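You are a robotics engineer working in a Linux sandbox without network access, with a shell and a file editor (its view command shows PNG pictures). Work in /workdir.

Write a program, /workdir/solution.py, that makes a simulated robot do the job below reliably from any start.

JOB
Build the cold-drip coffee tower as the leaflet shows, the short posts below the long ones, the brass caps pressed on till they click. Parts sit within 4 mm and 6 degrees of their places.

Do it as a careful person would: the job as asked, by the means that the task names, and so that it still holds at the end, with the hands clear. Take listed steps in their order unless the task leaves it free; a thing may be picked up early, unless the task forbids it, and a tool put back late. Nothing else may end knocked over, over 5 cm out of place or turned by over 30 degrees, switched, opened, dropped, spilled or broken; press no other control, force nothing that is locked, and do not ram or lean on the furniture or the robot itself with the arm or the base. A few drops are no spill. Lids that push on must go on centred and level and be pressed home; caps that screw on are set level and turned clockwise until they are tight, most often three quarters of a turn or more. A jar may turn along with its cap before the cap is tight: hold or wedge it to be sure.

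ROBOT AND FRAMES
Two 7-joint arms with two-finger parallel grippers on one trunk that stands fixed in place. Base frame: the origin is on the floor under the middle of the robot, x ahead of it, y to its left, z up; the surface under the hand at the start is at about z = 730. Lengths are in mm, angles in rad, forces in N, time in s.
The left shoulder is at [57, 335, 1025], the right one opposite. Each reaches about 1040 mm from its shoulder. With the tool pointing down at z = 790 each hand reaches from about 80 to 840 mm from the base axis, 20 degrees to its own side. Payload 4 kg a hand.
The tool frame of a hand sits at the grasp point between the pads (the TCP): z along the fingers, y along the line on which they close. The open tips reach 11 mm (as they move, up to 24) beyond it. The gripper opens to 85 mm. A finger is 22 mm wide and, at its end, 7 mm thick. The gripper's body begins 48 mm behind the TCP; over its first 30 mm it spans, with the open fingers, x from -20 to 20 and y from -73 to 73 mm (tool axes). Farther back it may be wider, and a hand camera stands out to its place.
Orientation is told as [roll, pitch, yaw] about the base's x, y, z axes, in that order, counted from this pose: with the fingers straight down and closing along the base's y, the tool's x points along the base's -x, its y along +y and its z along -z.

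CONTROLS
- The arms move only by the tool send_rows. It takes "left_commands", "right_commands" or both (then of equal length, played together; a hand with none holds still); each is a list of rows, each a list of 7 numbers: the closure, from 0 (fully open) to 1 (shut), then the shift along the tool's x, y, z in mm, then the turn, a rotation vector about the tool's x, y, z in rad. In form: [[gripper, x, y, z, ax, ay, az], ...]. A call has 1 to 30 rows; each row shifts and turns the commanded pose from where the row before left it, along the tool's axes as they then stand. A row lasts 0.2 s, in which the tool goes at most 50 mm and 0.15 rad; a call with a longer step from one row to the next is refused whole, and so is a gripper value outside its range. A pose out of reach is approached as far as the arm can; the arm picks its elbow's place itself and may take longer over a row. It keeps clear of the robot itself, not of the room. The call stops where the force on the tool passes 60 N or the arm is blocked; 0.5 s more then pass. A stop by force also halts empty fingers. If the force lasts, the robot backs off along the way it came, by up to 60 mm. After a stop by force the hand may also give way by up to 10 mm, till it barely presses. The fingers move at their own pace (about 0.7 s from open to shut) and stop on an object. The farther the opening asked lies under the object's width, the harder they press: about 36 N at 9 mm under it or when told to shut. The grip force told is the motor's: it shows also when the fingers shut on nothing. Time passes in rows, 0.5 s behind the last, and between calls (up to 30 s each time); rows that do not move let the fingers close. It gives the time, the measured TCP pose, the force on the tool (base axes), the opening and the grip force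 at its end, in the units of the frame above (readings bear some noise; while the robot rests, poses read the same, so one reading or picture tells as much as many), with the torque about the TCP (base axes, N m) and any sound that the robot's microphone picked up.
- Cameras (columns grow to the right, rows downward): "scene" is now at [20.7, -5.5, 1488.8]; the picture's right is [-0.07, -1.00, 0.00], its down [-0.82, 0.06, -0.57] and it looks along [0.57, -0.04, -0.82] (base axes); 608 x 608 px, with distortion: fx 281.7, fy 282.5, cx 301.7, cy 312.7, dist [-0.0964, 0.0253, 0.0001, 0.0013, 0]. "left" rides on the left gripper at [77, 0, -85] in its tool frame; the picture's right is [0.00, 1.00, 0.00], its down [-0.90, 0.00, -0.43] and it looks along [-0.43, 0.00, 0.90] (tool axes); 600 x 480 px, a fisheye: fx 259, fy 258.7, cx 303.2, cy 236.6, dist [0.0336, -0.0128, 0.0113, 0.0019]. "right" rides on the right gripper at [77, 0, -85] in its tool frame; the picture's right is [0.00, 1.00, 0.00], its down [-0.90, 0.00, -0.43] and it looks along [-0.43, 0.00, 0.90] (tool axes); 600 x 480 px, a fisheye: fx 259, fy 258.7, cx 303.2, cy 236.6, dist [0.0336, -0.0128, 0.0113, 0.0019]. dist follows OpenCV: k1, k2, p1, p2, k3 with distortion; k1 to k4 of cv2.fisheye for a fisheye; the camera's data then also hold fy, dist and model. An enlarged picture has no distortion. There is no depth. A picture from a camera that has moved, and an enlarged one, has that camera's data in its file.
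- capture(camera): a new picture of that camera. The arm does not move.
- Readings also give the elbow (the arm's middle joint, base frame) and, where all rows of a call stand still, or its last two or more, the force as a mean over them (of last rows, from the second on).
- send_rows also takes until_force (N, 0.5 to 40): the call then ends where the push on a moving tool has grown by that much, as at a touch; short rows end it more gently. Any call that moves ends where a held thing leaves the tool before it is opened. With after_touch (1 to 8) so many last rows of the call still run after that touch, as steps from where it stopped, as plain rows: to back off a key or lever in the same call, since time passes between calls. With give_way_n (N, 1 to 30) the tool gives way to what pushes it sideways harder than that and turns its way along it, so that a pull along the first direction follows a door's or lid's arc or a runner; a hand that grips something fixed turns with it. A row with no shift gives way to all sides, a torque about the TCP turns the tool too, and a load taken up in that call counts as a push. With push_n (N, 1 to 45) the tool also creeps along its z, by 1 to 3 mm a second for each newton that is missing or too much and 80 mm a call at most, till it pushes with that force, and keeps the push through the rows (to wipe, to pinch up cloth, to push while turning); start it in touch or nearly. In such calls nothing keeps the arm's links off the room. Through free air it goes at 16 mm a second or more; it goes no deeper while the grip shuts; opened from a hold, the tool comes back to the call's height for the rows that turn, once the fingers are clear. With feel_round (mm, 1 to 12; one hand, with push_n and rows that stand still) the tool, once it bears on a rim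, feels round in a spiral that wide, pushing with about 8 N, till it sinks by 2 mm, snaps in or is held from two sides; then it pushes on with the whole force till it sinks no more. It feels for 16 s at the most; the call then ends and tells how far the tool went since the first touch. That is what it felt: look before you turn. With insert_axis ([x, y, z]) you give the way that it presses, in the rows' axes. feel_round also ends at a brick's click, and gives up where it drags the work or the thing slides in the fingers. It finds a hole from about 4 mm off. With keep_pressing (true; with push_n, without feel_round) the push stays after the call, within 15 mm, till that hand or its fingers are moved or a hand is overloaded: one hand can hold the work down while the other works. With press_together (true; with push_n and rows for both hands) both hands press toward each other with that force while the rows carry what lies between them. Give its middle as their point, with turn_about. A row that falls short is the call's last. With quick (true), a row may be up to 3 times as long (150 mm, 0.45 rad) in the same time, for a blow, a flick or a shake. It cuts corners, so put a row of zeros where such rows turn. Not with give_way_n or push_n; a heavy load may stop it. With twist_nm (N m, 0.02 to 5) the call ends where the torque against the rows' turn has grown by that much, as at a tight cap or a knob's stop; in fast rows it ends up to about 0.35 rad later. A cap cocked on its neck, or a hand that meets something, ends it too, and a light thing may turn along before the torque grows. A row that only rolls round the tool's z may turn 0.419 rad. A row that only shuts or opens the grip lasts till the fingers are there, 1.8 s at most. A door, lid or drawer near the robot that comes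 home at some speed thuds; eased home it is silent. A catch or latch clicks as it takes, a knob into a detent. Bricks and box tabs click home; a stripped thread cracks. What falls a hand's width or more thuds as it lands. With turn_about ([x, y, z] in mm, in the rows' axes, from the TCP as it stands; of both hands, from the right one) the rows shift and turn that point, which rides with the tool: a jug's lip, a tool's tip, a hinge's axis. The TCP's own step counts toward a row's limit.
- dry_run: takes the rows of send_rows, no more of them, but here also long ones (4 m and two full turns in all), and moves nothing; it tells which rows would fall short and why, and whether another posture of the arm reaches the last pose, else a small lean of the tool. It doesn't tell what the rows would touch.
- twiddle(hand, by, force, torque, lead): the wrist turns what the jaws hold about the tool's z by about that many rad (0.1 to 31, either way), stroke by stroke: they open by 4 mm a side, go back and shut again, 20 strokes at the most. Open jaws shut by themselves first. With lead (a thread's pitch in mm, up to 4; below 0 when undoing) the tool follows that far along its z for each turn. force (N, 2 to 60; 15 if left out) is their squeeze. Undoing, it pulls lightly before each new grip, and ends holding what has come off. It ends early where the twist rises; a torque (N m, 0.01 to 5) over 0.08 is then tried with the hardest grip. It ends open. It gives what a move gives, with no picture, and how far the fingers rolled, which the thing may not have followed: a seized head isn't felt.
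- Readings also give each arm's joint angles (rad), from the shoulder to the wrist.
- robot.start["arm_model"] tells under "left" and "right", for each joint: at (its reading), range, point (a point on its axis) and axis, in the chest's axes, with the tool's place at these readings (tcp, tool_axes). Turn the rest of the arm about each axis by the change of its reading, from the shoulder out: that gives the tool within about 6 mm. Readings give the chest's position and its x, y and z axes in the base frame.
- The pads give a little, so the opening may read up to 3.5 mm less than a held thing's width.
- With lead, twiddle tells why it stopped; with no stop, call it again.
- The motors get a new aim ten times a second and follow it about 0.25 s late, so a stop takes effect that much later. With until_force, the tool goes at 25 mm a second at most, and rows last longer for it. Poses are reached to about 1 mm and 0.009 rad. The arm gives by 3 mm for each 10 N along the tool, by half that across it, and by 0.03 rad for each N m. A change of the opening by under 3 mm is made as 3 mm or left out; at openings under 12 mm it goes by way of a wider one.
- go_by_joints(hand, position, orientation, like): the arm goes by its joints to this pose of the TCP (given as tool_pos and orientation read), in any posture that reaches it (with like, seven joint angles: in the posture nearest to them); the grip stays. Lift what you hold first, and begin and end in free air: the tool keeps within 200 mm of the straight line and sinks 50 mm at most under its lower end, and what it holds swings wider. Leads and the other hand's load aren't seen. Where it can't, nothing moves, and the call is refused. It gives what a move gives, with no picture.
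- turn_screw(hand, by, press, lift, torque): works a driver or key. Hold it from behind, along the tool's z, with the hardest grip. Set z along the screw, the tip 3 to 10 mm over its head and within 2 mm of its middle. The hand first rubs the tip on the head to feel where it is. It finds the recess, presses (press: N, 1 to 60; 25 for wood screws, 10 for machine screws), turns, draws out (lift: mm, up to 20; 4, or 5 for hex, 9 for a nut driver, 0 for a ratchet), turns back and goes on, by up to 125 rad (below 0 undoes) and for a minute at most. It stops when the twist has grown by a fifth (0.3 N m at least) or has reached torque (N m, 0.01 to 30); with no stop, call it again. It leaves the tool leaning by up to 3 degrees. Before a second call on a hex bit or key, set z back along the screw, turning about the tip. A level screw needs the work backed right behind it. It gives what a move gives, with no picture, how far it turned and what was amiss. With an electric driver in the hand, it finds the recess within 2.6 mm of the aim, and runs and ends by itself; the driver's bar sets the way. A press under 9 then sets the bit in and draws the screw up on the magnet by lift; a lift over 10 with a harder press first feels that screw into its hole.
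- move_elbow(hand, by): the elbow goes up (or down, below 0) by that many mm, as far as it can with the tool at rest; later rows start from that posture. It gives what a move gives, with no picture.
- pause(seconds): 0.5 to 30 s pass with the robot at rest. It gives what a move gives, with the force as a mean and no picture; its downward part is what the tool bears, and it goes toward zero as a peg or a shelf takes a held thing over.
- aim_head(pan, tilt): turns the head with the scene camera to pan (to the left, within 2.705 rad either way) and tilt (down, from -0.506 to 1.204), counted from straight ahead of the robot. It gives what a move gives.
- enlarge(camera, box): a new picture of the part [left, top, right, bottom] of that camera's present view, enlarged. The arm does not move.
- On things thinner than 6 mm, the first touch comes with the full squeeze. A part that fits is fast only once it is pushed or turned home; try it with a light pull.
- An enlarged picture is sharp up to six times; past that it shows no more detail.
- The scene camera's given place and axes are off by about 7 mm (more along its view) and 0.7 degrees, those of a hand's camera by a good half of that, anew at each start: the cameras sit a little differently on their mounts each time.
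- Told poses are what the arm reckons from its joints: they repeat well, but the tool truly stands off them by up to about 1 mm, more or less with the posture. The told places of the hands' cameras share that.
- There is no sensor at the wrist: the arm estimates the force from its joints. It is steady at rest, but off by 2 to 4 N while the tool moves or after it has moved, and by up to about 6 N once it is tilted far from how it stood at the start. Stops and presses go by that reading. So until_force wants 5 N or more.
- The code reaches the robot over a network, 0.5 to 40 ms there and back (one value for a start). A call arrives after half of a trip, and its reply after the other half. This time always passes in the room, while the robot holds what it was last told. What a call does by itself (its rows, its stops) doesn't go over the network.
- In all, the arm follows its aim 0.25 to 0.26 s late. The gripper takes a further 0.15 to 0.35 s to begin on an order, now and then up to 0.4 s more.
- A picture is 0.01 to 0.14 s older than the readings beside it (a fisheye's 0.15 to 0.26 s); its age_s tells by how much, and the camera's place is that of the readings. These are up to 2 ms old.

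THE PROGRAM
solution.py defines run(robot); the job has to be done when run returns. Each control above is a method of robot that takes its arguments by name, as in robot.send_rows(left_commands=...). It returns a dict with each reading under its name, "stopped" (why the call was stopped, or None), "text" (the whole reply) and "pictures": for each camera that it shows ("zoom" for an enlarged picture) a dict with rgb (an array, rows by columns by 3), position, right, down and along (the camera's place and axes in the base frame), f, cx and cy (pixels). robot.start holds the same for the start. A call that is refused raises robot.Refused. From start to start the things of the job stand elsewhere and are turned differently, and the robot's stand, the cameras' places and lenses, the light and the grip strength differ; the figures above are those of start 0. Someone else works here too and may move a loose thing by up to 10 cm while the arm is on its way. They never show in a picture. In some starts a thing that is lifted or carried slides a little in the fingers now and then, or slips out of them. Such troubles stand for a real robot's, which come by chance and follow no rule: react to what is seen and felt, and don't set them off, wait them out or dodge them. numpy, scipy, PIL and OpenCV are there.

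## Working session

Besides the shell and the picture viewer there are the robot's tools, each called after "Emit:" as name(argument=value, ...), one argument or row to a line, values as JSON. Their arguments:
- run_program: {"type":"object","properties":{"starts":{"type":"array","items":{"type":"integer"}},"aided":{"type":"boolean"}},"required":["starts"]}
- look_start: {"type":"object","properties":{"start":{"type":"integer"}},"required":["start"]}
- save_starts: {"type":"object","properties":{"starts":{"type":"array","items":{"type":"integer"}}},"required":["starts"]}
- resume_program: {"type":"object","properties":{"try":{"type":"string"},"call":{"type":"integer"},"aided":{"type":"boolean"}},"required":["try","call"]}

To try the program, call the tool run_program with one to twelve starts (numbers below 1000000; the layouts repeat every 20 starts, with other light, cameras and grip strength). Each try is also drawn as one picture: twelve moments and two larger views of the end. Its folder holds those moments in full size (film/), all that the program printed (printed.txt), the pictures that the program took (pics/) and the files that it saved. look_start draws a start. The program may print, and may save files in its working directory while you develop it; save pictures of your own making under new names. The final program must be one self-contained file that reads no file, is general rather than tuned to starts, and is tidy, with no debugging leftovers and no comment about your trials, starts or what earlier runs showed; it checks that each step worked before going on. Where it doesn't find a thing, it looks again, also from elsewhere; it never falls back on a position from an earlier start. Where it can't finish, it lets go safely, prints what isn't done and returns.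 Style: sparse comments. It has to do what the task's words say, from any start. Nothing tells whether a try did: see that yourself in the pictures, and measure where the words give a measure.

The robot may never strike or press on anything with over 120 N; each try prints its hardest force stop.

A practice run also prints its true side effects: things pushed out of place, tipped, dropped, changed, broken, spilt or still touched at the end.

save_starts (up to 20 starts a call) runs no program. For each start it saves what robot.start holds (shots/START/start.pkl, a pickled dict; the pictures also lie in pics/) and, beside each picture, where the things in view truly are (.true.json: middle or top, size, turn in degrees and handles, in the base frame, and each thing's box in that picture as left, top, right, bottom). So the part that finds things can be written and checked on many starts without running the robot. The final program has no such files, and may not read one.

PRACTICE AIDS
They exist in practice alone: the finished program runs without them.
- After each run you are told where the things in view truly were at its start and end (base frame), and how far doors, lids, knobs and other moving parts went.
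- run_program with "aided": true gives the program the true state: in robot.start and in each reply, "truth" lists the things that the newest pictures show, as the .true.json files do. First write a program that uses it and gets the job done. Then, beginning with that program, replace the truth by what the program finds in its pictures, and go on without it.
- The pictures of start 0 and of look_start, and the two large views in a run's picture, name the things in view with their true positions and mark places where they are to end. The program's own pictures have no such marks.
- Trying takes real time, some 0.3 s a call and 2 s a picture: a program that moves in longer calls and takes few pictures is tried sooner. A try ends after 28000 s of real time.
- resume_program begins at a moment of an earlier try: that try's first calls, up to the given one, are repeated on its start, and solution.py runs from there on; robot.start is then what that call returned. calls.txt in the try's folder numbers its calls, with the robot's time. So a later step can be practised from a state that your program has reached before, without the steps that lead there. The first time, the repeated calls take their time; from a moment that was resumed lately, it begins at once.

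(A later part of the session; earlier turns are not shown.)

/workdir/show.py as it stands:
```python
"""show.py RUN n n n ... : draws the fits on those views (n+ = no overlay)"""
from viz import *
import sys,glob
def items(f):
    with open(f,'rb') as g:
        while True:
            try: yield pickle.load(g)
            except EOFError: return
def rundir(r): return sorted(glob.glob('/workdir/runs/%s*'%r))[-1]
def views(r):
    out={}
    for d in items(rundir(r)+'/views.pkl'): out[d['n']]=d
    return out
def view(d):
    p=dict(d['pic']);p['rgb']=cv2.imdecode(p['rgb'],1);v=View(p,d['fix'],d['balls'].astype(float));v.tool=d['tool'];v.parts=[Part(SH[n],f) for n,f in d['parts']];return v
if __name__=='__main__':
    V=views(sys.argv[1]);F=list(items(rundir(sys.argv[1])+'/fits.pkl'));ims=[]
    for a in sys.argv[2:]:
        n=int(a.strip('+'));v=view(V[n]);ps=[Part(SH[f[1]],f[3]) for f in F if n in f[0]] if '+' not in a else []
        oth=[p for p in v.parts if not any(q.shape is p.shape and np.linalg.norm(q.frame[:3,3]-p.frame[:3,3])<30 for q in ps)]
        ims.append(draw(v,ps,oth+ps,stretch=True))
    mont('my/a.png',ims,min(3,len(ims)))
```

View /workdir/my/a.png

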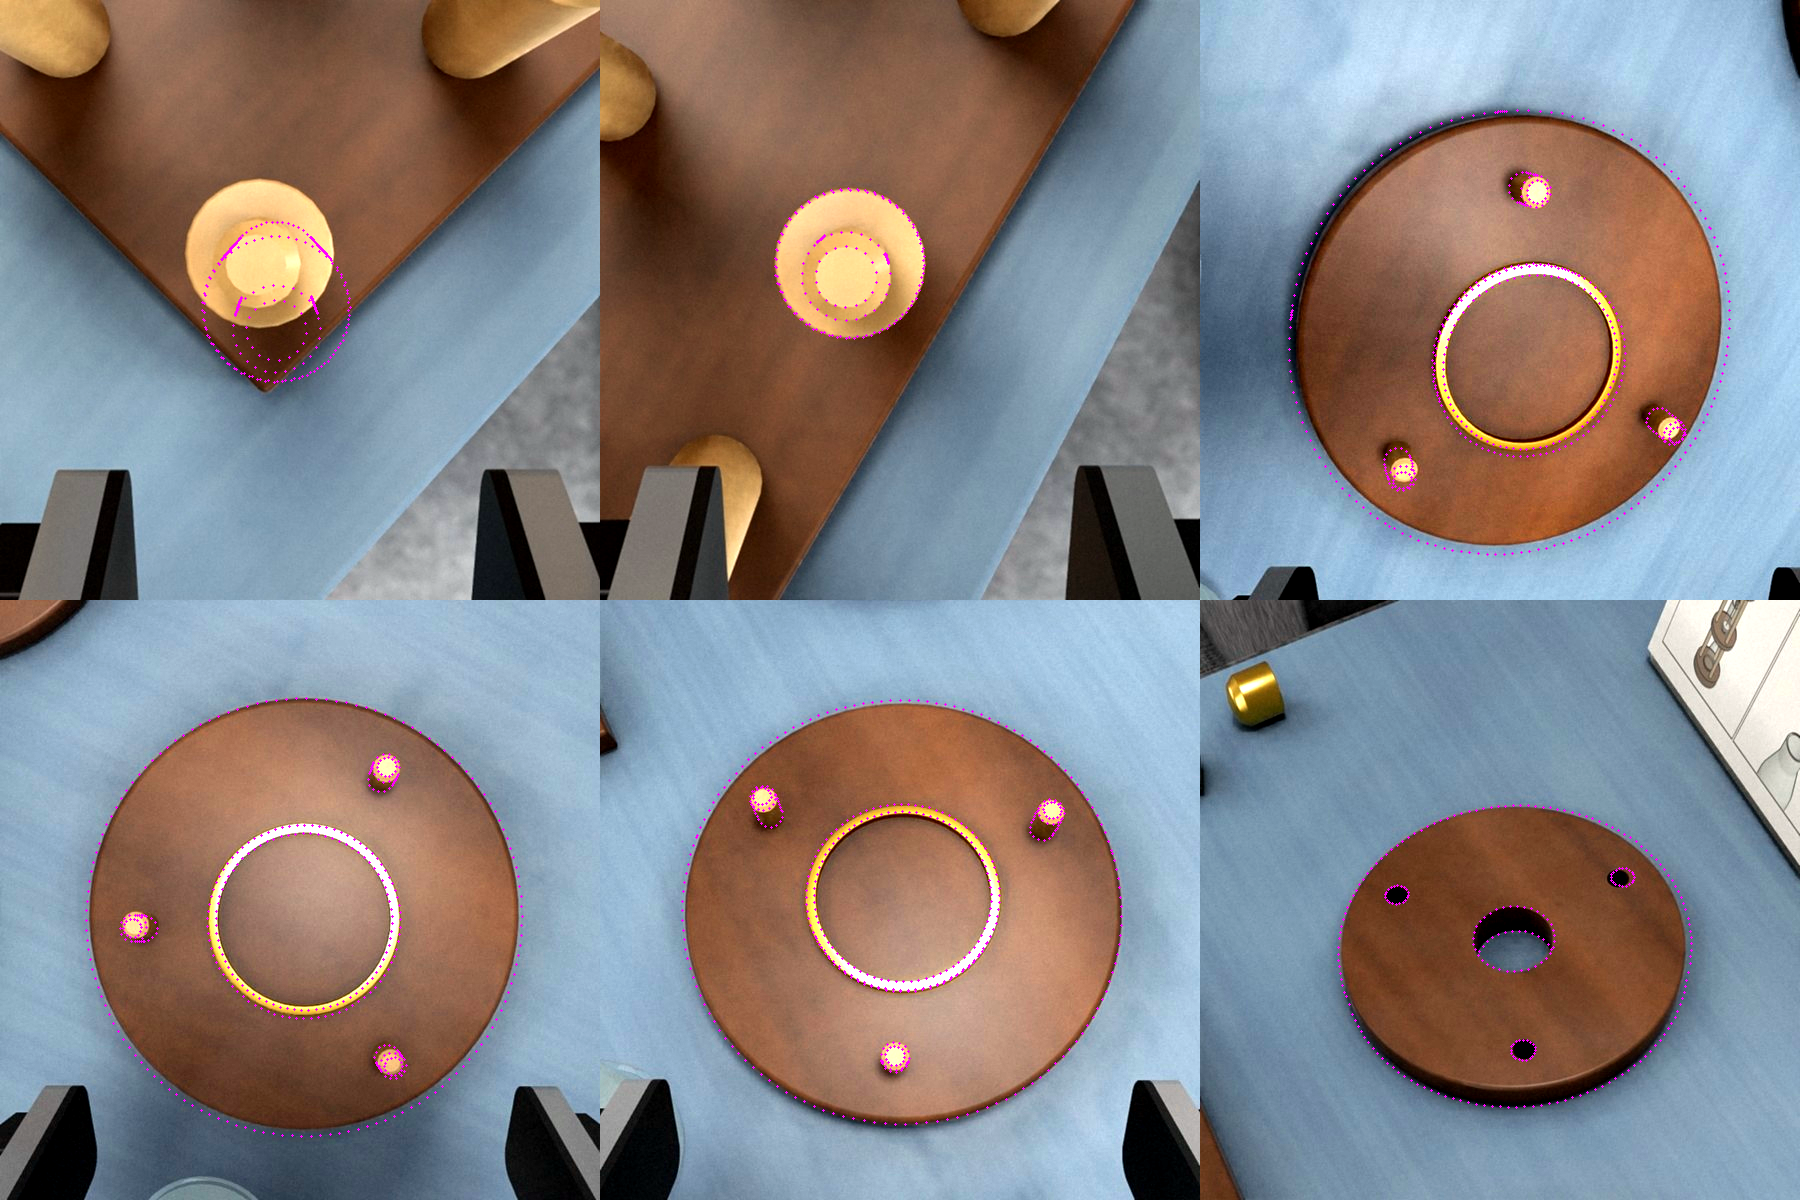

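```bash
cd /workdir && grep -n "STATE" runs/014_start21/log.txt | tail -9; awk '/^STATE 11 /,/^STATE 11_2/' runs/014_start21/log.txt | cut -c1-330; echo ======; awk '/^STATE 0 /,/^STATE 0_1/' runs/014_start22/log.txt | cut -c1-230
```

```text
306:STATE 9 call 275 real 1048
333:STATE 10 call 297 real 1131
361:STATE 11 call 320 real 1228
402:STATE 11_1 call 344 real 1436
436:STATE 11_2 call 372 real 1664
470:STATE 11_3 call 400 real 1895
476:STATE 11_4 call 413 real 1926
508:STATE 11_5 call 439 real 2137
542:STATE 11_6 call 467 real 2353
STATE 11 call 320 real 1228
PLAN brass cap [494. 337. 739.] left cost 8.8 w19 lean 70 head 89 0s
  #321 t525 r joints at [ 713.7 -296.6 1305.3] F [ 2.  3. -1.] gap 84.9 g0  
  #322 t528 l joints at [495.2 286.7 833. ] F [ 2. -3.  0.] gap 33.9 g0  
  #323 t529 l rows1 [0. 0. 0.]  at [494.6 286.9 832.8] F [ 2. -3.  0.] gap 30.9 g0  
    locate 324 brass cap [488.8 312.9 739.4] moved [ -5.3 -24.1   0. ] rot [  0.    0.  176.4] 0.89 ERR [0.7 2.1 0.4] tilt 90/90
PLAN brass cap [489. 313. 739.] left cost 8.1 w19 lean 70 head -93 0s
  #325 t536 l joints at [492.  363.5 833. ] F [-1. -1. -1.] gap 30.9 g0  
  #326 t537 l rows1 [0. 0. 0.]  at [492.  363.4 832.9] F [-1. -1. -1.] gap 30.9 g0  
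    locate 327 brass cap [487.2 309.1 739.4] moved [-1.7 -3.8  0. ] rot [-0.  -0.  -0.9] 0.95 ERR [-0.8 -1.7  0.4] tilt 90/90
  #328 t539 l rows4 [-3.7 -0.8 56.3]  at [490.6 340.3 781.2] F [-0. -1.  1.] gap 30.9 g0  
    settle 329 brass cap [486.7 309.  739.4] moved [-0.5 -0.1  0. ] rot [-0.  -0.   0.1] 0.93 ERR [-1.3 -1.8  0.4] tilt 90/90
  #330 t542 l rows5 [-0.2 -0.5 25.1] [8] at [488.5 331.9 757.6] F [-1. -2.  1.] gap 30.9 g0  
  #331 t543 l rows1 [0. 0. 0.]  at [488.4 331.9 757.6] F [-1. -2.  1.] gap 18.9 g42  
    hold 332 brass cap [485.7 308.3 739.6] moved [-1.  -0.7  0.2] rot [-0.8  0.1 -0. ] 0.87 0.88 0.77 ERR [-1.3 -2.5  0.5] tilt 90/91
  #333 t546 l rows8 [-20.5  -0.  -56.4]  at [488.8 331.7 817.7] F [-1. -0. -1.] gap 18.9 g42  
    hold 334 brass cap [485.9 308.1 799.3] moved [ 0.  -0.2 -0.1] rot [ 0.5 -0.   0. ] 0.67 0.66 0.74 ERR [-1.1 -2.7  0.2] tilt 90/90
  #335 t556 l joints at [ 673.3  149.5 1192.1] F [-1. -1.  0.] gap 18.9 g42  
  #336 t558 l joints at [ 644.5  -26.3 1077.1] F [-3. -0. -0.] gap 18.9 g43  
    hold 337 brass cap [ 644.8  -42.8 1052.1] moved [ 0.  -0.1  0. ] rot [-0.  -0.1  0. ] 0.78 0.78 0.77 ERR [-1.2 -0.8 -2.7] tilt 1/0
    fit 337 long post [644. -35. 862.] moved [-0.4  0.2  0. ] rot [ 0.  0. -0.] 0.83 ERR [-1.  0.  0.] tilt 0/0
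  #338 t560 l rows1 [-3.1  0.8 -8.7]  at [ 644.4  -16.4 1077.5] F [-3. -1.  1.] gap 18.9 g43  
  #339 t561 l joints at [ 644.4  -16.9 1060.8] F [-2. -0.  2.] gap 18.9 g43  
    hold 340 brass cap [ 644.5  -33.6 1036.1] moved [-0.   0.1 -0. ] rot [-0.2 -0.  -0. ] 0.81 0.81 0.79 ERR [-1.5 -1.6 -2.7] tilt 1/0
  #341 t564 l rows7 [-26.2  -0.1   9.7] [12] at [ 644.1  -17.5 1052.6] F [-1. -0.  3.] gap 18.9 g42 STOP the force on the tool changed by as much as was asked; the commanded p 
    clock: 581.1
left_tool_pos: [644.9, -16.8, 1052.4]
left_orientation: [-0.005, 1.234, 1.503]
left_ft_force: [-3.6, 0.0, 9.2]
left_mean force: [-2.35, -1.14, 8.99]
left_wrist_torque: [-0.09, -0.09, 0.5]
left_finger_gap: 18.9
left_grasp_force: 42.7
left_joint angles: [0.047, 0.881, -0.089, 1.15, -1.22, 1.36, 1.988]
left_elbow: [384.0, 319.9, 1293.1]
right_tool_pos: [713.4, -295.8, 1305.8]
right_orientation: [0.955, 0.30
  #342 t581 l rows2 [0. 0. 0.] [10, 4] at [ 644.9  -16.8 1052.4] F [-4.  0.  9.] gap 18.9 g43  
  #343 t582 l rows1 [0. 0. 0.]  at [ 644.8  -16.9 1052.4] F [-4.  0.  9.] gap 18.9 g42  
  #344 t583 l rows4 [23.1 -0.  -8.1]  at [ 645.1  -15.4 1070.8] F [-1. -1.  1.] gap 18.9 g44  
!! call 344 Trouble: the brass cap stuck on the way to its seat.
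STATE 11_1 call 344 real 1436
  #346 t588 l joints at [ 671.4   84.3 1087.2] F [-1. -0.  2.] gap 18.9 g43  
  #347 t591 l joints at [ 702.7  459.1 1305.8] F [ 1. -3.  1.] gap 18.9 g43  
  SCENE 357
  STOCK 0s []
  #358 t599 r joints at [ 617.3 -283.9  999.1] F [ 0.  2. -0.] gap 84.9 g0  
  #359 t605 r joints at [ 455.9 -104.9  923.8] F [0. 2. 1.] gap 84.9 g0  
    locate 360 tower base [580.9 -33.2 730. ] moved [0.4 0.1 0. ] rot [ 0.   0.  -3.3] 0.85 ERR [-0.1  0.8 -7. ] tilt 0/0
  #361 t612 r joints at [ 611.7 -280.1  989.9] F [0. 3. 1.] gap 84.9 g0  
  #362 t618 r joints at [ 714.2 -296.2 1306.1] F [ 0.  2. -1.] gap 84.9 g0  
  #363 t620 l joints at [ 683.8  214.3 1313.5] F [-3. -1.  1.] gap 18.9 g43  
  #364 t623 l joints at [ 646.   -30.4 1077. ] F [-2. -2.  1.] gap 18.9 g43  
    hold 365 brass cap [ 645.1  -47.2 1051.9] moved [-0.  -0.2 -0. ] rot [-0.3  0.   0. ] 0.81 0.80 0.74 ERR [-0.9 -1.1 -2.9] tilt 1/0
    fit 365 long post [643.1 -35.3 862. ] moved [-0.1  0.2  0. ] rot [ 0.  0. -0.] 0.96 ERR [-0.9 -0.3  0. ] tilt 0/0
  #366 t625 l rows1 [ -4.1   2.7 -11.6]  at [ 643.9  -17.6 1077.4] F [-3. -1.  1.] gap 18.9 g43  
  #367 t626 l joints at [ 644.3  -17.3 1061.7] F [-1. -1.  2.] gap 18.9 g42  
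    hold 368 brass cap [ 643.   -34.1 1036.6] moved [-0.  0. -0.] rot [-0.3 -0.1  0. ] 0.79 0.79 0.76 ERR [-1.  -1.  -3.2] tilt 1/0
  #369 t628 l rows7 [-26.1  -0.2   9.8] [12] at [ 643.8  -18.  1052.4] F [-1. -1.  2.] gap 18.9 g43 STOP the force on the tool changed by as much as was asked; the commanded p 
    clock: 645.7
left_tool_pos: [644.1, -16.8, 1052.3]
left_orientation: [-0.005, 1.227, 1.452]
left_ft_force: [-1.5, -1.2, 7.6]
left_mean force: [-2.05, -1.31, 8.69]
left_wrist_torque: [-0.09, -0.03, 0.17]
left_finger_gap: 18.9
left_grasp_force: 42.9
left_joint angles: [0.04, 0.915, -0.113, 1.075, -1.169, 1.403, 1.955]
left_elbow: [392.9, 322.1, 1281.9]
right_tool_pos: [714.0, -296.1, 1305.9]
right_orientation: [0.958, 
  #370 t646 l rows2 [0. 0. 0.] [10, 4] at [ 644.1  -16.8 1052.3] F [-2. -1.  8.] gap 18.9 g43  
  #371 t646 l rows1 [0. 0. 0.]  at [ 644.1  -16.8 1052.3] F [-2. -1.  8.] gap 18.9 g43  
  #372 t648 l rows4 [23.3 -0.  -8.3]  at [ 644.5  -16.1 1072.2] F [-3. -0. -0.] gap 18.9 g43  
!! call 372 Trouble: the brass cap stuck on the way to its seat.
STATE 11_2 call 372 real 1664
======
STATE 0 call 51 real 213
PLAN glass carafe [464. -29. 730.] right cost 6.0 w47 lean 30 head 90 2s
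  #52 t105 r joints at [463.9 -74.7 889.4] F [-1. -1.  1.] gap 85.3 g0  
  #53 t106 r rows1 [0. 0. 0.]  at [463.9 -74.7 889.4] F [-1. -1.  1.] gap 61.2 g0  
    locate 54 glass carafe [457.7 -29.8 730. ] moved [-6.3 -0.8  0. ] rot [0. 0. 0.] 0.54 ERR [0.7 0.2 0. ] tilt 0/0
  #55 t108 r rows4 [-0.7 -6.3 54.6]  at [457.5 -48.3 841.1] F [ 1. -1.  3.] gap 61.2 g0  
    settle 56 glass carafe [457.8 -30.  730. ] moved [ 0.1 -0.2  0. ] rot [0. 0. 0.] 0.60 ERR [ 0.8 -0.   0. ] tilt 0/0
  #57 t111 r rows5 [-0.2  0.1 24.9] [8] at [457.9 -35.1 819.4] F [-1.  0.  2.] gap 61.2 g0  
  #58 t112 r rows1 [0. 0. 0.]  at [457.8 -35.5 819.6] F [-1. -0.  2.] gap 47.3 g41  
    hold 59 glass carafe [458.  -29.7 730. ] moved [0.2 0.3 0. ] rot [-0.3  0.2  0. ] 0.56 0.55 0.56 ERR [ 1.1 -0.5  0. ] tilt 0/0
  #60 t115 r rows8 [ 30.   0. -52.]  at [457.3 -36.  866.4] F [-1.  0.  2.] gap 36.0 g0 STOP the held thing left the tool; the commanded pose is now the measured o 
!! call 60 Trouble: the right hand met something.
STATE 0_1 call 60 real 242
```

```bash
cd /workdir && python3 show.py 014_start21 324 327 329 332 337 340
```

```text
(no output)
```

View /workdir/my/a.png

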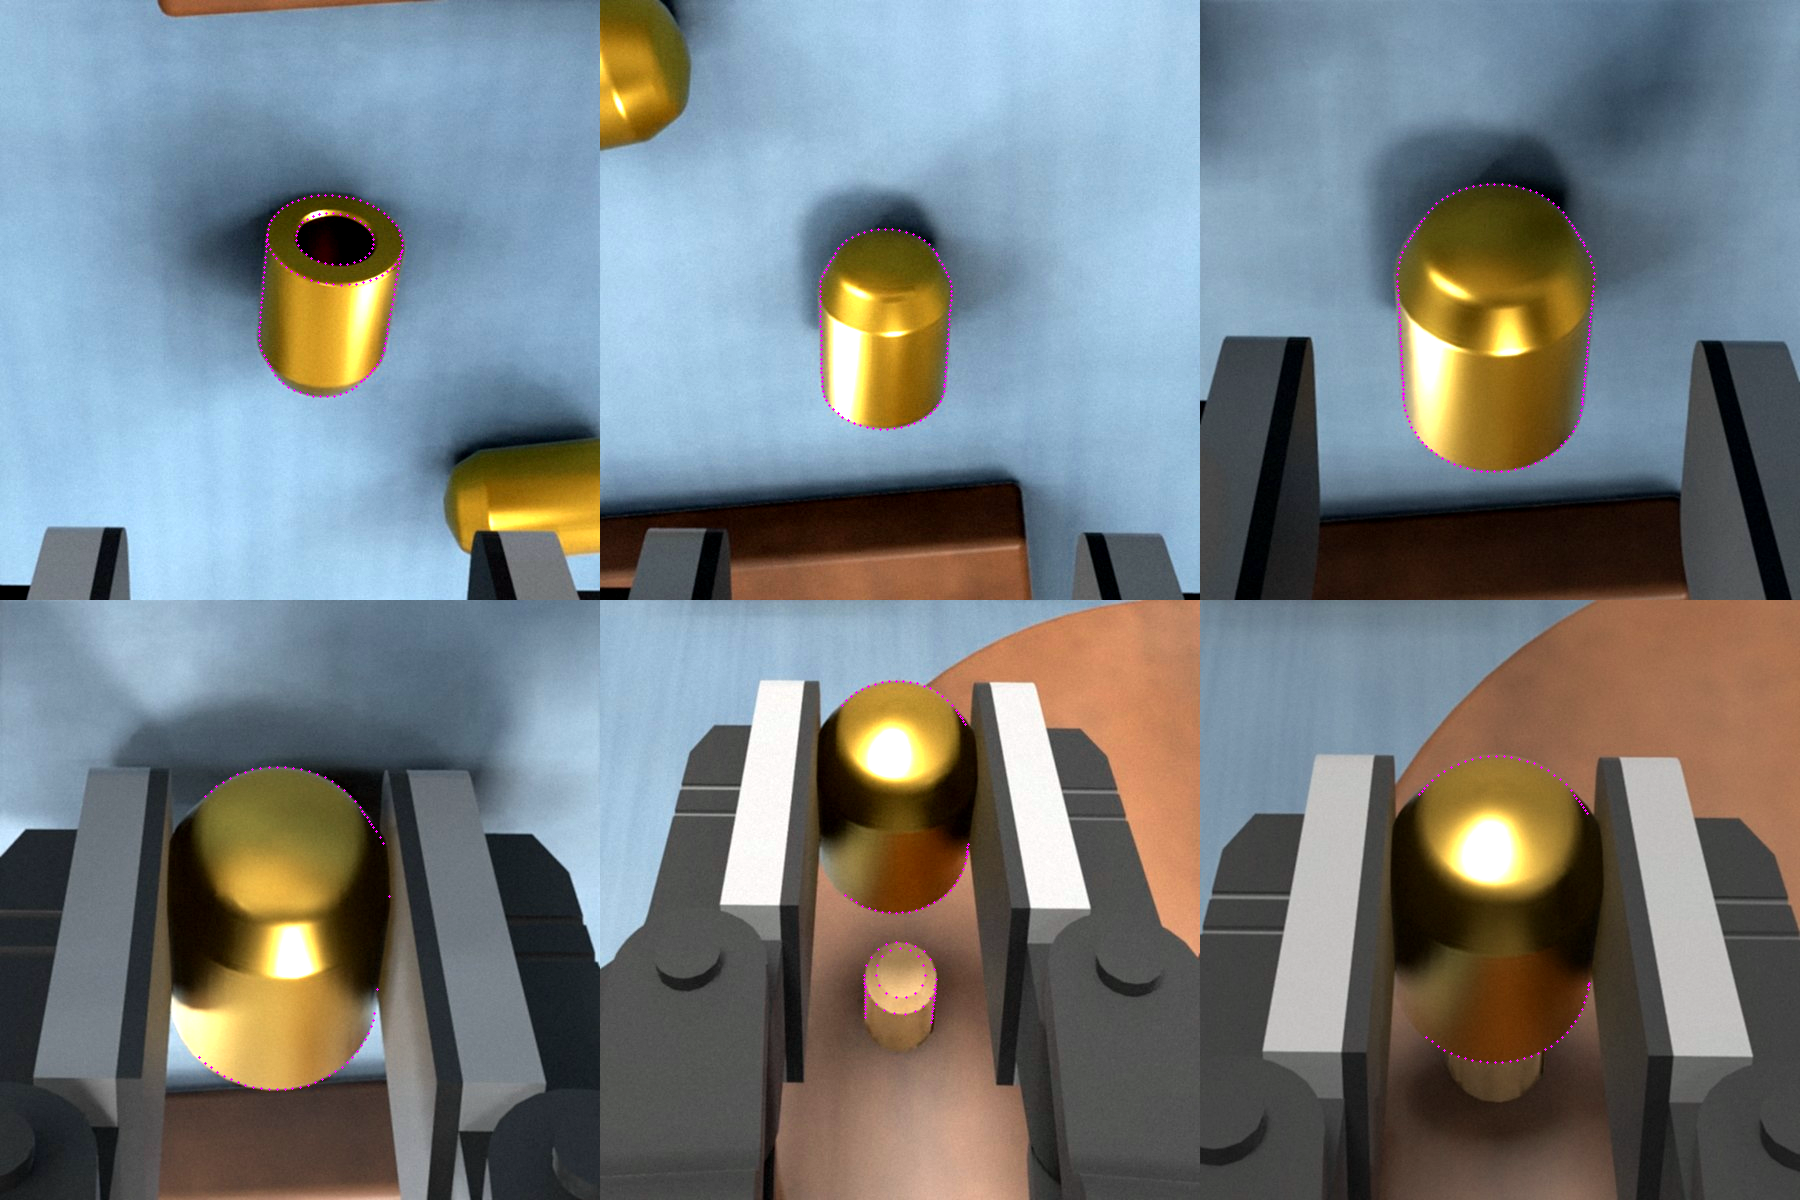

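```bash
cd /workdir && awk '/^STATE 11 /,/^STATE 14/' runs/014_start22/log.txt | grep -vE "^(left|right)_|^    clock" | cut -c1-190 | head -150
```

```text
STATE 11 call 311 real 1202
PLAN brass cap [714. 109. 739.] left cost 12.9 w19 lean 70 head -18 0s
  #312 t522 r joints at [ 713.8 -296.5 1305.9] F [-0.  0.  2.] gap 85.3 g0  
  #313 t527 l joints at [665.6 124.5 831.8] F [ 1.  0. -1.] gap 34.3 g0  
  #314 t528 l rows1 [0. 0. 0.]  at [665.6 125.  832.7] F [-2.  1. -1.] gap 31.3 g0  
    locate 315 brass cap [713.  109.4 739.4] moved [-1.1  0.   0. ] rot [ 0.  0. -2.] 0.97 ERR [ 212.5 -205.     0.4] tilt 90/90
  #316 t530 l rows4 [ 1.   1.  54.6]  at [683.2 119.8 780.9] F [ 0.  0. -2.] gap 31.3 g0  
    settle 317 brass cap [713.4 109.2 739.4] moved [ 0.4 -0.2  0. ] rot [ 0.  0. -0.] 0.94 ERR [ 213.  -205.3    0.4] tilt 90/90
  #318 t533 l rows5 [-0.5 -0.1 25.2] [8] at [691.9 117.5 756.9] F [0. 1. 0.] gap 31.3 g0  
  #319 t534 l rows1 [0. 0. 0.]  at [691.9 117.5 757.9] F [-1.  1.  1.] gap 18.7 g42  
    hold 320 brass cap [714.2 110.  739.3] moved [ 0.8  0.8 -0.1] rot [0.2 0.5 0. ] 0.94 0.94 0.94 ERR [ 213.8 -204.5    0.4] tilt 90/90
  #321 t537 l rows8 [-20.5  -0.  -56.4]  at [691.7 116.9 817.7] F [ 1.  0. -2.] gap 18.7 g42  
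    hold 322 brass cap [714.  109.4 798.9] moved [ 0.1 -0.  -0. ] rot [ 0.   0.1 -0. ] 0.98 0.98 0.98 ERR [ 213.5 -205.    60.1] tilt 90/89
  #323 t543 l joints at [ 681.7  103.3 1150.3] F [-1.  1. -3.] gap 18.7 g42  
  #324 t545 l joints at [ 682.4  -20.9 1076.6] F [ 0.  0. -1.] gap 18.7 g42  
    hold 325 brass cap [ 681.5  -38.1 1051.6] moved [ 0. -0. -0.] rot [-0.2  0.1 -0. ] 0.95 0.95 0.97 ERR [ 193.6 -357.   325.9] tilt 90/0
    fit 325 long post [681.8 -29.6 862. ] moved [ 0.2 -0.2  0. ] rot [ 0.  0. -0.] 0.83 ERR [-0.2  2.4  0. ] tilt 0/0
  #326 t547 l rows1 [-3.1  0.5 -8.6]  at [ 681.8  -11.9 1076.8] F [-1.  0. -2.] gap 18.7 g42  
  #327 t548 l joints at [ 681.9  -11.8 1060.8] F [ 0.  2. -1.] gap 18.7 g42  
    hold 328 brass cap [ 680.9  -28.9 1035.9] moved [-0.1  0.  -0. ] rot [-0.2  0.  -0. ] 0.91 0.91 0.92 ERR [ 193.  -347.8  310.2] tilt 90/0
  #329 t551 l rows7 [-26.1  -0.    9.9] [12] at [ 681.9  -12.1 1038.7] F [-1. -1.  6.] gap 18.7 g41  
  #330 t551 l rows1 [ 5.9  0.2 -1.8]  at [ 682.1  -12.1 1038.9] F [-1. -1.  0.] gap 18.7 g41  
  #331 t552 l rows1 [0. 0. 0.]  at [ 682.1  -12.  1038.7] F [-0. -0. -1.] gap 30.9 g0  
  SEATED brass cap left 0.3 off nominal [-0.3  0.6]
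  #332 t554 l rows3 [ 28.6  -0.2 -10.6]  at [ 681.6  -11.8 1069.6] F [-1.  3. -2.] gap 30.9 g0  
  #333 t555 l rows4 [-3.8 -0.  13.8]  at [ 681.8  -24.4 1061.5] F [-2.  1. -1.] gap 0.0 g34  
  #334 t558 l rows15 [-33.8   0.2  12.5] [30] at [ 682.4  -25.5 1057.1] F [-1.  1. -0.] gap 0.0 g32 STOP the force on the tool changed by as much as was asked; the commanded p ['heard: snap'
  #335 t559 l rows1 [0. 0. 0.]  at [ 682.3  -25.4 1057.1] F [-1.  1.  1.] gap 0.0 g31  
  #336 t560 l rows1 [ 6.8  0.3 -4.2]  at [ 681.5  -23.5 1063.3] F [-1.  0. -3.] gap 0.0 g34  
  #337 t562 l rows7 [  0.  -0. -60.]  at [ 682.4   33.  1084.6] F [-1.  1. -3.] gap 0.0 g34  
    fit 338 brass cap [ 681.4  -29.3 1014. ] moved [-0.4  0.3  0. ] rot [0. 0. 0.] 0.98 ERR [ 193.4 -348.3  288.2] tilt 90/0
STATE 12 call 338 real 1324
PLAN brass cap [597. 375. 739.] left cost 8.3 w19 lean 70 head -54 0s
  #339 t567 l joints at [ 682.5  114.3 1044.6] F [-2.  1. -3.] gap 0.0 g33  
  #340 t574 l joints at [567.3 416.5 831.9] F [-2.  1. -1.] gap 0.0 g33  
  #341 t576 l rows1 [0. 0. 0.]  at [567.1 416.3 832.3] F [-2.  1. -1.] gap 30.9 g0  
    locate 342 brass cap [593.1 375.7 739.4] moved [-3.7  0.4  0. ] rot [ 0.  -0.   3.6] 0.96 ERR [96.7 66.9  0.4] tilt 90/90
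  #343 t578 l rows4 [ 2.4 -5.1 54.1]  at [572.9 400.1 781. ] F [-0.  1. -0.] gap 30.9 g0  
    settle 344 brass cap [593.8 375.6 739.4] moved [ 0.7 -0.2  0. ] rot [0.  0.  0.3] 0.96 ERR [97.3 66.7  0.4] tilt 90/90
  #345 t581 l rows5 [-0.5  0.3 25.2] [8] at [578.6 393.3 757.7] F [-0. -1. -0.] gap 30.9 g0  
  #346 t582 l rows1 [0. 0. 0.]  at [578.7 393.3 757.9] F [-0. -1. -0.] gap 18.7 g42  
    hold 347 brass cap [594.2 375.8 739.3] moved [ 0.4  0.2 -0.1] rot [ 0.3  0.3 -0. ] 0.93 0.93 0.92 ERR [97.7 66.9  0.4] tilt 90/90
  #348 t585 l rows8 [-20.5  -0.  -56.4]  at [579.2 393.5 817.9] F [ 1.  1. -3.] gap 18.7 g42  
    hold 349 brass cap [594.3 375.6 799.1] moved [ 0.1 -0.  -0. ] rot [0.1 0.1 0. ] 0.98 0.98 0.99 ERR [97.8 66.8 60.2] tilt 90/89
  #350 t592 l joints at [ 684.8  224.9 1053.3] F [0. 2. 0.] gap 0.0 g34 STOP the held thing left the tool; the commanded pose is now the measured o ['heard: thud']
!! call 350 Trouble: the brass cap slipped out of the fingers.
STATE 12_1 call 350 real 1392
  #352 t598 l joints at [ 701.5  458.7 1306. ] F [-1.  2. -0.] gap 0.0 g33  
  SCENE 360
  STOCK 1s ['brass cap [799. 284. 739.] lying']
PLAN brass cap [812. 288. 739.] left cost 8.0 w19 lean 70 head 17 0s
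  #361 t606 l joints at [763.7 271.3 832.2] F [-1.  2.  0.] gap 0.0 g34  
  #362 t607 l rows1 [0. 0. 0.]  at [763.7 271.4 832.3] F [-1.  2.  0.] gap 30.9 g0  
    locate 363 brass cap [814.  287.5 739.4] moved [ 2.4 -0.1  0. ] rot [-0.  -0.   3.6] 0.96 ERR [313.7 -36.4   0.4] tilt 90/90
  #364 t610 l rows4 [-2.2 -3.4 55.8]  at [784.2 275.9 780.5] F [-0.  1.  1.] gap 30.9 g0  
    settle 365 brass cap [814.6 287.9 739.4] moved [0.6 0.4 0. ] rot [-0.  -0.   0.2] 0.92 ERR [314.3 -36.    0.4] tilt 90/90
  #366 t612 l rows5 [-0.6  0.1 25.2] [8] at [792.6 278.7 757.7] F [0. 2. 0.] gap 30.9 g0  
  #367 t613 l rows1 [0. 0. 0.]  at [792.6 278.7 757.8] F [-0.  2.  1.] gap 18.7 g42  
    hold 368 brass cap [814.5 288.3 739.3] moved [-0.1  0.4 -0.1] rot [-0.1  0.2  0. ] 0.92 0.92 0.93 ERR [314.2 -35.6   0.4] tilt 90/90
  #369 t616 l rows8 [-20.5  -0.  -56.4]  at [793.1 279.1 817.7] F [-0.  0. -2.] gap 18.7 g42  
    hold 370 brass cap [815.3 288.7 798.7] moved [ 0.1  0.1 -0.1] rot [-0.1  0.3 -0. ] 0.94 0.93 0.92 ERR [315.  -35.3  59.8] tilt 90/89
  #371 t621 l joints at [ 680.   137.5 1193.5] F [ 0.  1. -3.] gap 18.7 g42  
  #372 t623 l joints at [ 591.6   35.4 1076.5] F [-1.  1. -1.] gap 18.7 g42  
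    hold 373 brass cap [ 586.3   19.2 1051.9] moved [ 0. -0.  0.] rot [ 0. -0.  0.] 0.95 0.95 0.96 ERR [  98.3 -299.8  326.1] tilt 90/0
    fit 373 long post [588.   30.2 862. ] moved [-0.1 -0.3  0. ] rot [ 0.  0. -0.] 0.47 ERR [-0.   4.2  0. ] tilt 0/0
  #374 t625 l rows1 [ -4.2   2.3 -11.2]  at [ 592.    47.2 1076.6] F [-1. -1. -2.] gap 18.7 g42  
  #375 t626 l joints at [ 592.8   47.8 1060. ] F [-1.  1. -0.] gap 18.7 g42  
    hold 376 brass cap [ 587.4   31.4 1035.6] moved [-0.   0.1  0. ] rot [ 0.1 -0.  -0. ] 0.90 0.90 0.93 ERR [  99.4 -287.6  309.9] tilt 90/0
  #377 t628 l rows8 [-26.3   0.    9.7] [12] at [ 592.4   47.5 1053.2] F [ 1.  0. -2.] gap 18.7 g42 STOP the force on the tool changed by as much as was asked; the commanded p 
  #378 t646 l rows2 [0. 0. 0.] [10, 4] at [ 592.4   47.8 1053. ] F [1. 0. 6.] gap 18.7 g42  
  #379 t646 l rows1 [0. 0. 0.]  at [ 592.    47.6 1053. ] F [0. 1. 6.] gap 18.7 g42  
  #380 t647 l rows3 [22.1 -0.2 -7.9]  at [ 592.3   48.2 1072.1] F [-1.  2. -4.] gap 18.7 g42  
!! call 380 Trouble: the brass cap stuck on the way to its seat.
STATE 12_2 call 380 real 1602
  #382 t653 l joints at [ 674.6  268.9 1184.6] F [ 1.  2. -2.] gap 18.7 g42  
  #383 t655 l joints at [ 701.9  459.  1305.8] F [ 0.  3. -1.] gap 18.7 g42  
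  SCENE 391
  STOCK 0s []
  #392 t661 r joints at [ 632.7 -308.5 1107.7] F [-0.  1.  3.] gap 85.3 g0  
  #393 t664 r joints at [492.1 -98.3 908.6] F [-0. -2.  3.] gap 85.3 g0  
    locate 394 tower base [619.  -30.3 730. ] moved [ 0.8 -1.1  0. ] rot [0.  0.  1.9] 0.62 ERR [-0.   0.7 -7. ] tilt 0/0
  #395 t667 r joints at [ 605.8 -263.   923.5] F [-2. -1.  2.] gap 85.3 g0  
  #396 t671 r joints at [ 714.1 -296.2 1305.8] F [ 0. -0.  3.] gap 85.3 g0  
  #397 t674 l joints at [ 673.5  166.4 1240. ] F [-0.  0. -2.] gap 18.7 g42  
  #398 t676 l joints at [ 589.7   33.6 1076.3] F [ 0.  1. -3.] gap 18.7 g42  
    hold 399 brass cap [ 585.7   16.7 1051.5] moved [-0.  -0.1 -0. ] rot [-0.3 -0.  -0. ] 0.94 0.94 0.98 ERR [  97.7 -302.2  325.8] tilt 90/0
    fit 399 long post [587.5  27.5 862. ] moved [-0.4 -0.6  0. ] rot [0. 0. 0.] 0.81 ERR [-0.5  2.5  0. ] tilt 0/0
  #400 t678 l rows1 [ -3.9   1.2 -11. ]  at [ 591.3   44.9 1076.3] F [-1. -0. -2.] gap 18.7 g42  
  #401 t679 l joints at [ 592.2   44.6 1060.7] F [ 0.  1. -2.] gap 18.7 g42  
    hold 402 brass cap [ 587.3   28.7 1035.8] moved [ 0.1  0.  -0. ] rot [-0.1 -0.1 -0. ] 0.93 0.93 0.92 ERR [  99.3 -290.3  310. ] tilt 90/0
  #403 t682 l rows7 [-26.2   0.    9.8] [12] at [ 591.3   44.4 1038.8] F [-1.  2.  8.] gap 18.7 g42  
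  #404 t682 l rows1 [ 6.   0.5 -1.5]  at [ 591.2   44.3 1039. ] F [-1.  2.  1.] gap 18.7 g42  
  #405 t684 l rows1 [0. 0. 0.]  at [ 591.2   44.3 1038.8] F [-1.  2. -1.] gap 30.9 g0  
  SEATED brass cap left 0.3 off nominal [1.5 3. ]
  #406 t685 l rows3 [ 28.7  -0.2 -10.4]  at [ 591.2   44.4 1070. ] F [ 1.  0. -3.] gap 30.9 g0  
  #407 t686 l rows4 [-4.1 -0.2 13.6]  at [ 588.9   33.2 1061.2] F [-0.  3. -2.] gap 0.0 g34  
  #408 t689 l rows15 [-33.9   0.2  12.2] [30] at [ 588.8   30.6 1056.9] F [-2.  0.  2.] gap 0.0 g32 STOP the force on the tool changed by as much as was asked; the commanded p ['heard: snap'
  #409 t690 l rows1 [0. 0. 0.]  at [ 588.8   30.8 1056.8] F [-2.  0.  2.] gap 0.0 g32  
  #410 t690 l rows1 [ 6.7  0.4 -5. ]  at [ 588.7   33.2 1063.5] F [ 0.  0. -2.] gap 0.0 g34  
  #411 t692 l rows7 [  0.  -0. -60.]  at [ 603.1   88.6 1085. ] F [-2.  0. -2.] gap 0.0 g33  
    fit 412 brass cap [ 587.9   27.2 1014. ] moved [ 0.4 -0.3  0. ] rot [0. 0. 0.] 0.99 ERR [  99.9 -291.8  288.2] tilt 90/0
STATE 13 call 412 real 1754
PLAN brass cap [499. 323. 739.] left cost 15.2 w19 lean 80 head 17 0s
  #413 t699 l joints at [466.3 312.2 837.3] F [-0. -0. -1.] gap 0.0 g34  
  #414 t700 l rows1 [0. 0. 0.]  at [466.4 312.2 837.3] F [-0.  0. -1.] gap 30.9 g0  
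    locate 415 brass cap [475.  315.2 739.4] moved [-24.1  -7.4   0. ] rot [  -0.    -0.  -175.6] 0.86 ERR [-0.8  1.2  0.4] tilt 90/90
PLAN brass cap [475. 315. 739.] left cost 10.0 w19 lean 70 head -157 0s
  #416 t709 l joints at [521.6 334.6 832.4] F [-2. -2.  0.] gap 30.9 g0  
  #417 t709 l rows1 [0. 0. 0.]  at [521.6 334.6 832.4] F [-2. -2.  0.] gap 30.9 g0  
    locate 418 brass cap [474.7 314.6 739.4] moved [-0.3 -0.6  0. ] rot [-0.   0.   0.6] 0.96 ERR [-1.1  0.7  0.4] tilt 90/90
  #419 t712 l rows4 [-0.5  0.1 55.2]  at [503.2 326.8 780.5] F [-1.  1.  0.] gap 30.9 g0  
    settle 420 brass cap [474.9 314.4 739.4] moved [ 0.2 -0.1  0. ] rot [ 0.  -0.  -0.2] 0.91 ERR [-0.9  0.6  0.4] tilt 90/90
  #421 t714 l rows5 [ 0.1  0.3 25. ] [8] at [496.  323.1 757. ] F [-1.  0.  0.] gap 30.9 g0  
  #422 t715 l rows1 [0. 0. 0.]  at [496.  323.  757.1] F [-1.  0.  0.] gap 18.7 g42  
    hold 423 brass cap [474.3 314.3 739.4] moved [-0.5 -0.2 -0. ] rot [ 0.  -0.1  0. ] 0.91 0.91 0.86 ERR [-1.5  0.4  0.4] tilt 90/90
  #424 t718 l rows8 [-20.5  -0.  -56.4]  at [495.5 323.  817.4] F [-1.  0. -1.] gap 18.7 g42  
    hold 425 brass cap [474.  314.2 799.7] moved [-0.  0. -0.] rot [ 0.1 -0.1  0. ] 0.91 0.91 0.88 ERR [-0.8  0.3 -0.3] tilt 90/90
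  #426 t723 l joints at [ 737.1   72.  1169.8] F [ 1.  2. -2.] gap 18.7 g42  
  #427 t726 l joints at [ 579.1  -81.5 1075.6] F [ 1.  4. -3.] gap 18.7 g42  
    hold 428 brass cap [ 591.5  -93.  1051.3] moved [-0. -0. -0.] rot [ 0.  -0.1  0. ] 0.96 0.97 0.97 ERR [-0.5  1.1 -2.5] tilt 0/0
    fit 428 long post [583.8 -83.9 862. ] moved [ 0.2 -0.   0. ] rot [0. 0. 0.] 0.82 ERR [-1.2  1.1  0. ] tilt 0/0
  #429 t728 l rows1 [ -4.5  -1.3 -12.2]  at [ 570.8  -71.1 1076.6] F [ 1.  3. -3.] gap 18.7 g42  
  #430 t729 l joints at [ 571.5  -71.7 1061.1] F [-0.  2. -2.] gap 18.7 g42  
    hold 431 brass cap [ 583.3  -83.2 1036.6] moved [-0.   0.1  0. ] rot [0.1 0.  0. ] 0.91 0.91 0.94 ERR [-0.7  0.8 -2.1] tilt 0/0
  #432 t732 l rows8 [-26.3  -0.1   9.7] [12] at [ 572.1  -71.8 1051.7] F [-1.  2. -1.] gap 18.7 g42 STOP the force on the tool changed by as much as was asked; the commanded p 
  #433 t750 l rows2 [0. 0. 0.] [10, 4] at [ 571.3  -71.6 1037.9] F [0. 3. 5.] gap 18.7 g42  
  #434 t751 l rows1 [0. 0. 0.]  at [ 571.3  -71.6 1037.9] F [0. 3. 6.] gap 18.7 g42  
  #435 t752 l rows1 [0. 0. 0.]  at [ 571.3  -71.5 1037.9] F [ 0.  3. -2.] gap 30.9 g0  
  SEATED brass cap left 0.1 off nominal [-4.2  2.4]
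  #436 t754 l rows3 [ 28.8   0.  -10.1]  at [ 570.4  -70.3 1062. ] F [ 0.  2. -2.] gap 30.9 g0  
  #437 t755 l rows4 [-3.4 -0.2 13.3]  at [ 579.5  -79.  1059.3] F [-0.  1.  2.] gap 0.0 g32  
  #438 t758 l rows15 [-34.  -0.  12.] [30] at [ 582.9  -82.8 1056.6] F [-1.  3. -2.] gap 0.0 g33 STOP the force on the tool changed by as much as was asked; the commanded p ['heard: snap']
  #439 t760 l rows1 [0. 0. 0.]  at [ 582.8  -82.4 1055.8] F [-1.  2. -0.] gap 0.0 g33  
  #440 t761 l rows2 [ 6.5 -0.  -6.9]  at [ 579.1  -78.9 1063. ] F [ 1.  2. -2.] gap 0.0 g34  
  #441 t763 l rows7 [  0.  -0. -60.]  at [ 538.4  -38.9 1083.1] F [ 1.  1. -1.] gap 0.0 g34  
    TRUE new place #442 brass cap [ 586.  -85. 1028.] tilt 0 from nearest 506
    fit 442 brass cap [ 583.9  -83.3 1014. ] moved [0.1 0.6 0. ] rot [0. 0. 0.] 0.98 ERR [-2.1  1.7 -0.8] tilt 0/0
STATE 14 call 442 real 2012
```

```bash
cd /workdir && python3 show.py 014_start22 373 399 428 462 484 505; grep -E "fit (46|48|50|45|47|49)|hold (46|48|50|45|47|49)|SEATED|PLAN" runs/014_start22/log.txt | tail -28 | cut -c1-180
```

```text
  SEATED brass cap left 0.3 off nominal [1.5 3. ]
PLAN brass cap [499. 323. 739.] left cost 15.2 w19 lean 80 head 17 0s
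PLAN brass cap [475. 315. 739.] left cost 10.0 w19 lean 70 head -157 0s
  SEATED brass cap left 0.1 off nominal [-4.2  2.4]
PLAN drip valve [ 576. -482.  730.] right cost 4.0 w52 lean 35 head -75 1s
    hold 452 drip valve [ 572.8 -482.2  730. ] moved [ 0.4  0.1 -0. ] rot [0.1 0.1 0. ] 0.88 0.87 0.87 ERR [ 0.8  0.8 -0. ] tilt 0/0
    hold 454 drip valve [ 572.9 -482.5  789.8] moved [-0.  -0.2  0. ] rot [-0.2  0.1 -0. ] 0.89 0.89 0.89 ERR [ 0.9  0.5 -0.2] tilt 0/0
    hold 457 drip valve [ 653.4  -89.3 1035.9] moved [0.  0.1 0. ] rot [ 0.2 -0.1 -0. ] 0.93 0.95 0.96 ERR [ 0.3  0.6 -0.1] tilt 0/0
    fit 457 round shelf [ 619.   -30.2 1002. ] moved [ 0.1 -0.4  0. ] rot [0. 0. 0.] 0.79 ERR [-0.  -0.2  0. ] tilt 0/0
    hold 460 drip valve [ 619.2  -29.6 1019.6] moved [0.2 0.4 0. ] rot [ 0.5 -0.3 -0. ] 0.91 0.92 0.94 ERR [ 0.1  0.2 -0.4] tilt 0/1
  SEATED drip valve left 1.3 off nominal [-0.   0.1]
    fit 465 drip valve [618.6 -29.9 982. ] moved [-0.4  0.3  0. ] rot [ 0.  0. -0.] 0.88 ERR [0.6 0.1 0. ] tilt 0/0
PLAN water flask [ 692. -409.  756.] right cost 1.9 w72 lean 60 head -30 1s
    hold 474 water flask [ 689.6 -411.6  756. ] moved [1.9 0.2 0. ] rot [-0.1 -0.6 -0. ] 0.57 0.59 0.58 ERR [ 1.   0.6 -0. ] tilt 0/1
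    hold 476 water flask [ 689.  -411.6  816. ] moved [ 0.2 -0.3  0. ] rot [-0.2 -0.1 -0. ] 0.57 0.59 0.59 ERR [ 0.4  0.8 -0. ] tilt 0/1
    hold 479 water flask [ 681.6  -30.8 1091.9] moved [-0.3 -0.7 -0. ] rot [-0.4  0.2  0. ] 0.43 0.43 0.43 ERR [0.7 0.4 0.9] tilt 1/0
    fit 479 drip valve [618.5 -30.3 982. ] moved [-0.  -0.3  0. ] rot [0. 0. 0.] 0.63 ERR [ 0.5 -0.3  0. ] tilt 0/0
    hold 482 water flask [ 619.   -28.6 1035.6] moved [0.6 1.5 0. ] rot [ 0.7 -0.3  0. ] 0.54 0.55 0.55 ERR [0.7 0.5 0.6] tilt 0/1
  SEATED water flask left 0.6 off nominal [-0.4  0.1]
    fit 487 water flask [ 617.9  -31.1 1018. ] moved [-0.6 -0.9  0. ] rot [0. 0. 0.] 0.55 ERR [-0.1 -0.1  0. ] tilt 0/0
PLAN flask stopper [ 489. -416.  730.] right cost 1.3 w14 lean 30 head -135 1s
    hold 496 flask stopper [ 484.1 -417.4  730. ] moved [ 0.2 -0.5 -0. ] rot [ 0.  -0.1  0. ] 0.87 0.87 0.86 ERR [ 1.1  0.6 -0. ] tilt 0/0
    hold 498 flask stopper [ 484.4 -417.   789.8] moved [ 0.  0. -0.] rot [ 0. -0. -0.] 0.90 0.90 0.90 ERR [ 1.4  1.  -0.2] tilt 0/0
    hold 500 flask stopper [ 652.8  -87.4 1150.2] moved [ 0.   0.1 -0. ] rot [-0.  0. -0.] 0.92 0.92 0.92 ERR [-0.2  0.6  0.2] tilt 0/0
    fit 500 water flask [ 618.   -30.6 1018. ] moved [ 0.1 -0.4  0. ] rot [0. 0. 0.] 0.69 ERR [0.  0.4 0. ] tilt 0/0
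    hold 503 flask stopper [ 618.6  -30.  1134. ] moved [ 0. -0.  0.] rot [-0. -0.  0.] 0.90 0.90 0.90 ERR [ 0.6 -0.  -0. ] tilt 0/0
  SEATED flask stopper left -1.2 off nominal [-0.9 -0.2]
    fit 508 flask stopper [ 617.4  -30.  1121. ] moved [-0.6  0.6  0. ] rot [ 0.  0. -0.] 0.93 ERR [ 0.4 -0.   1. ] tilt 0/0Traceback (most recent call last):
  File "/workdir/show.py", line 19, in <module>
    n=int(a.strip('+'));v=view(V[n]);ps=[Part(SH[f[1]],f[3]) for f in F if n in f[0]] if '+' not in a else []
                               ~^^^
KeyError: 462
```

```bash
cd /workdir && python3 show.py 014_start22 373 399 428 479 487 508
```

```text
(no output)
```

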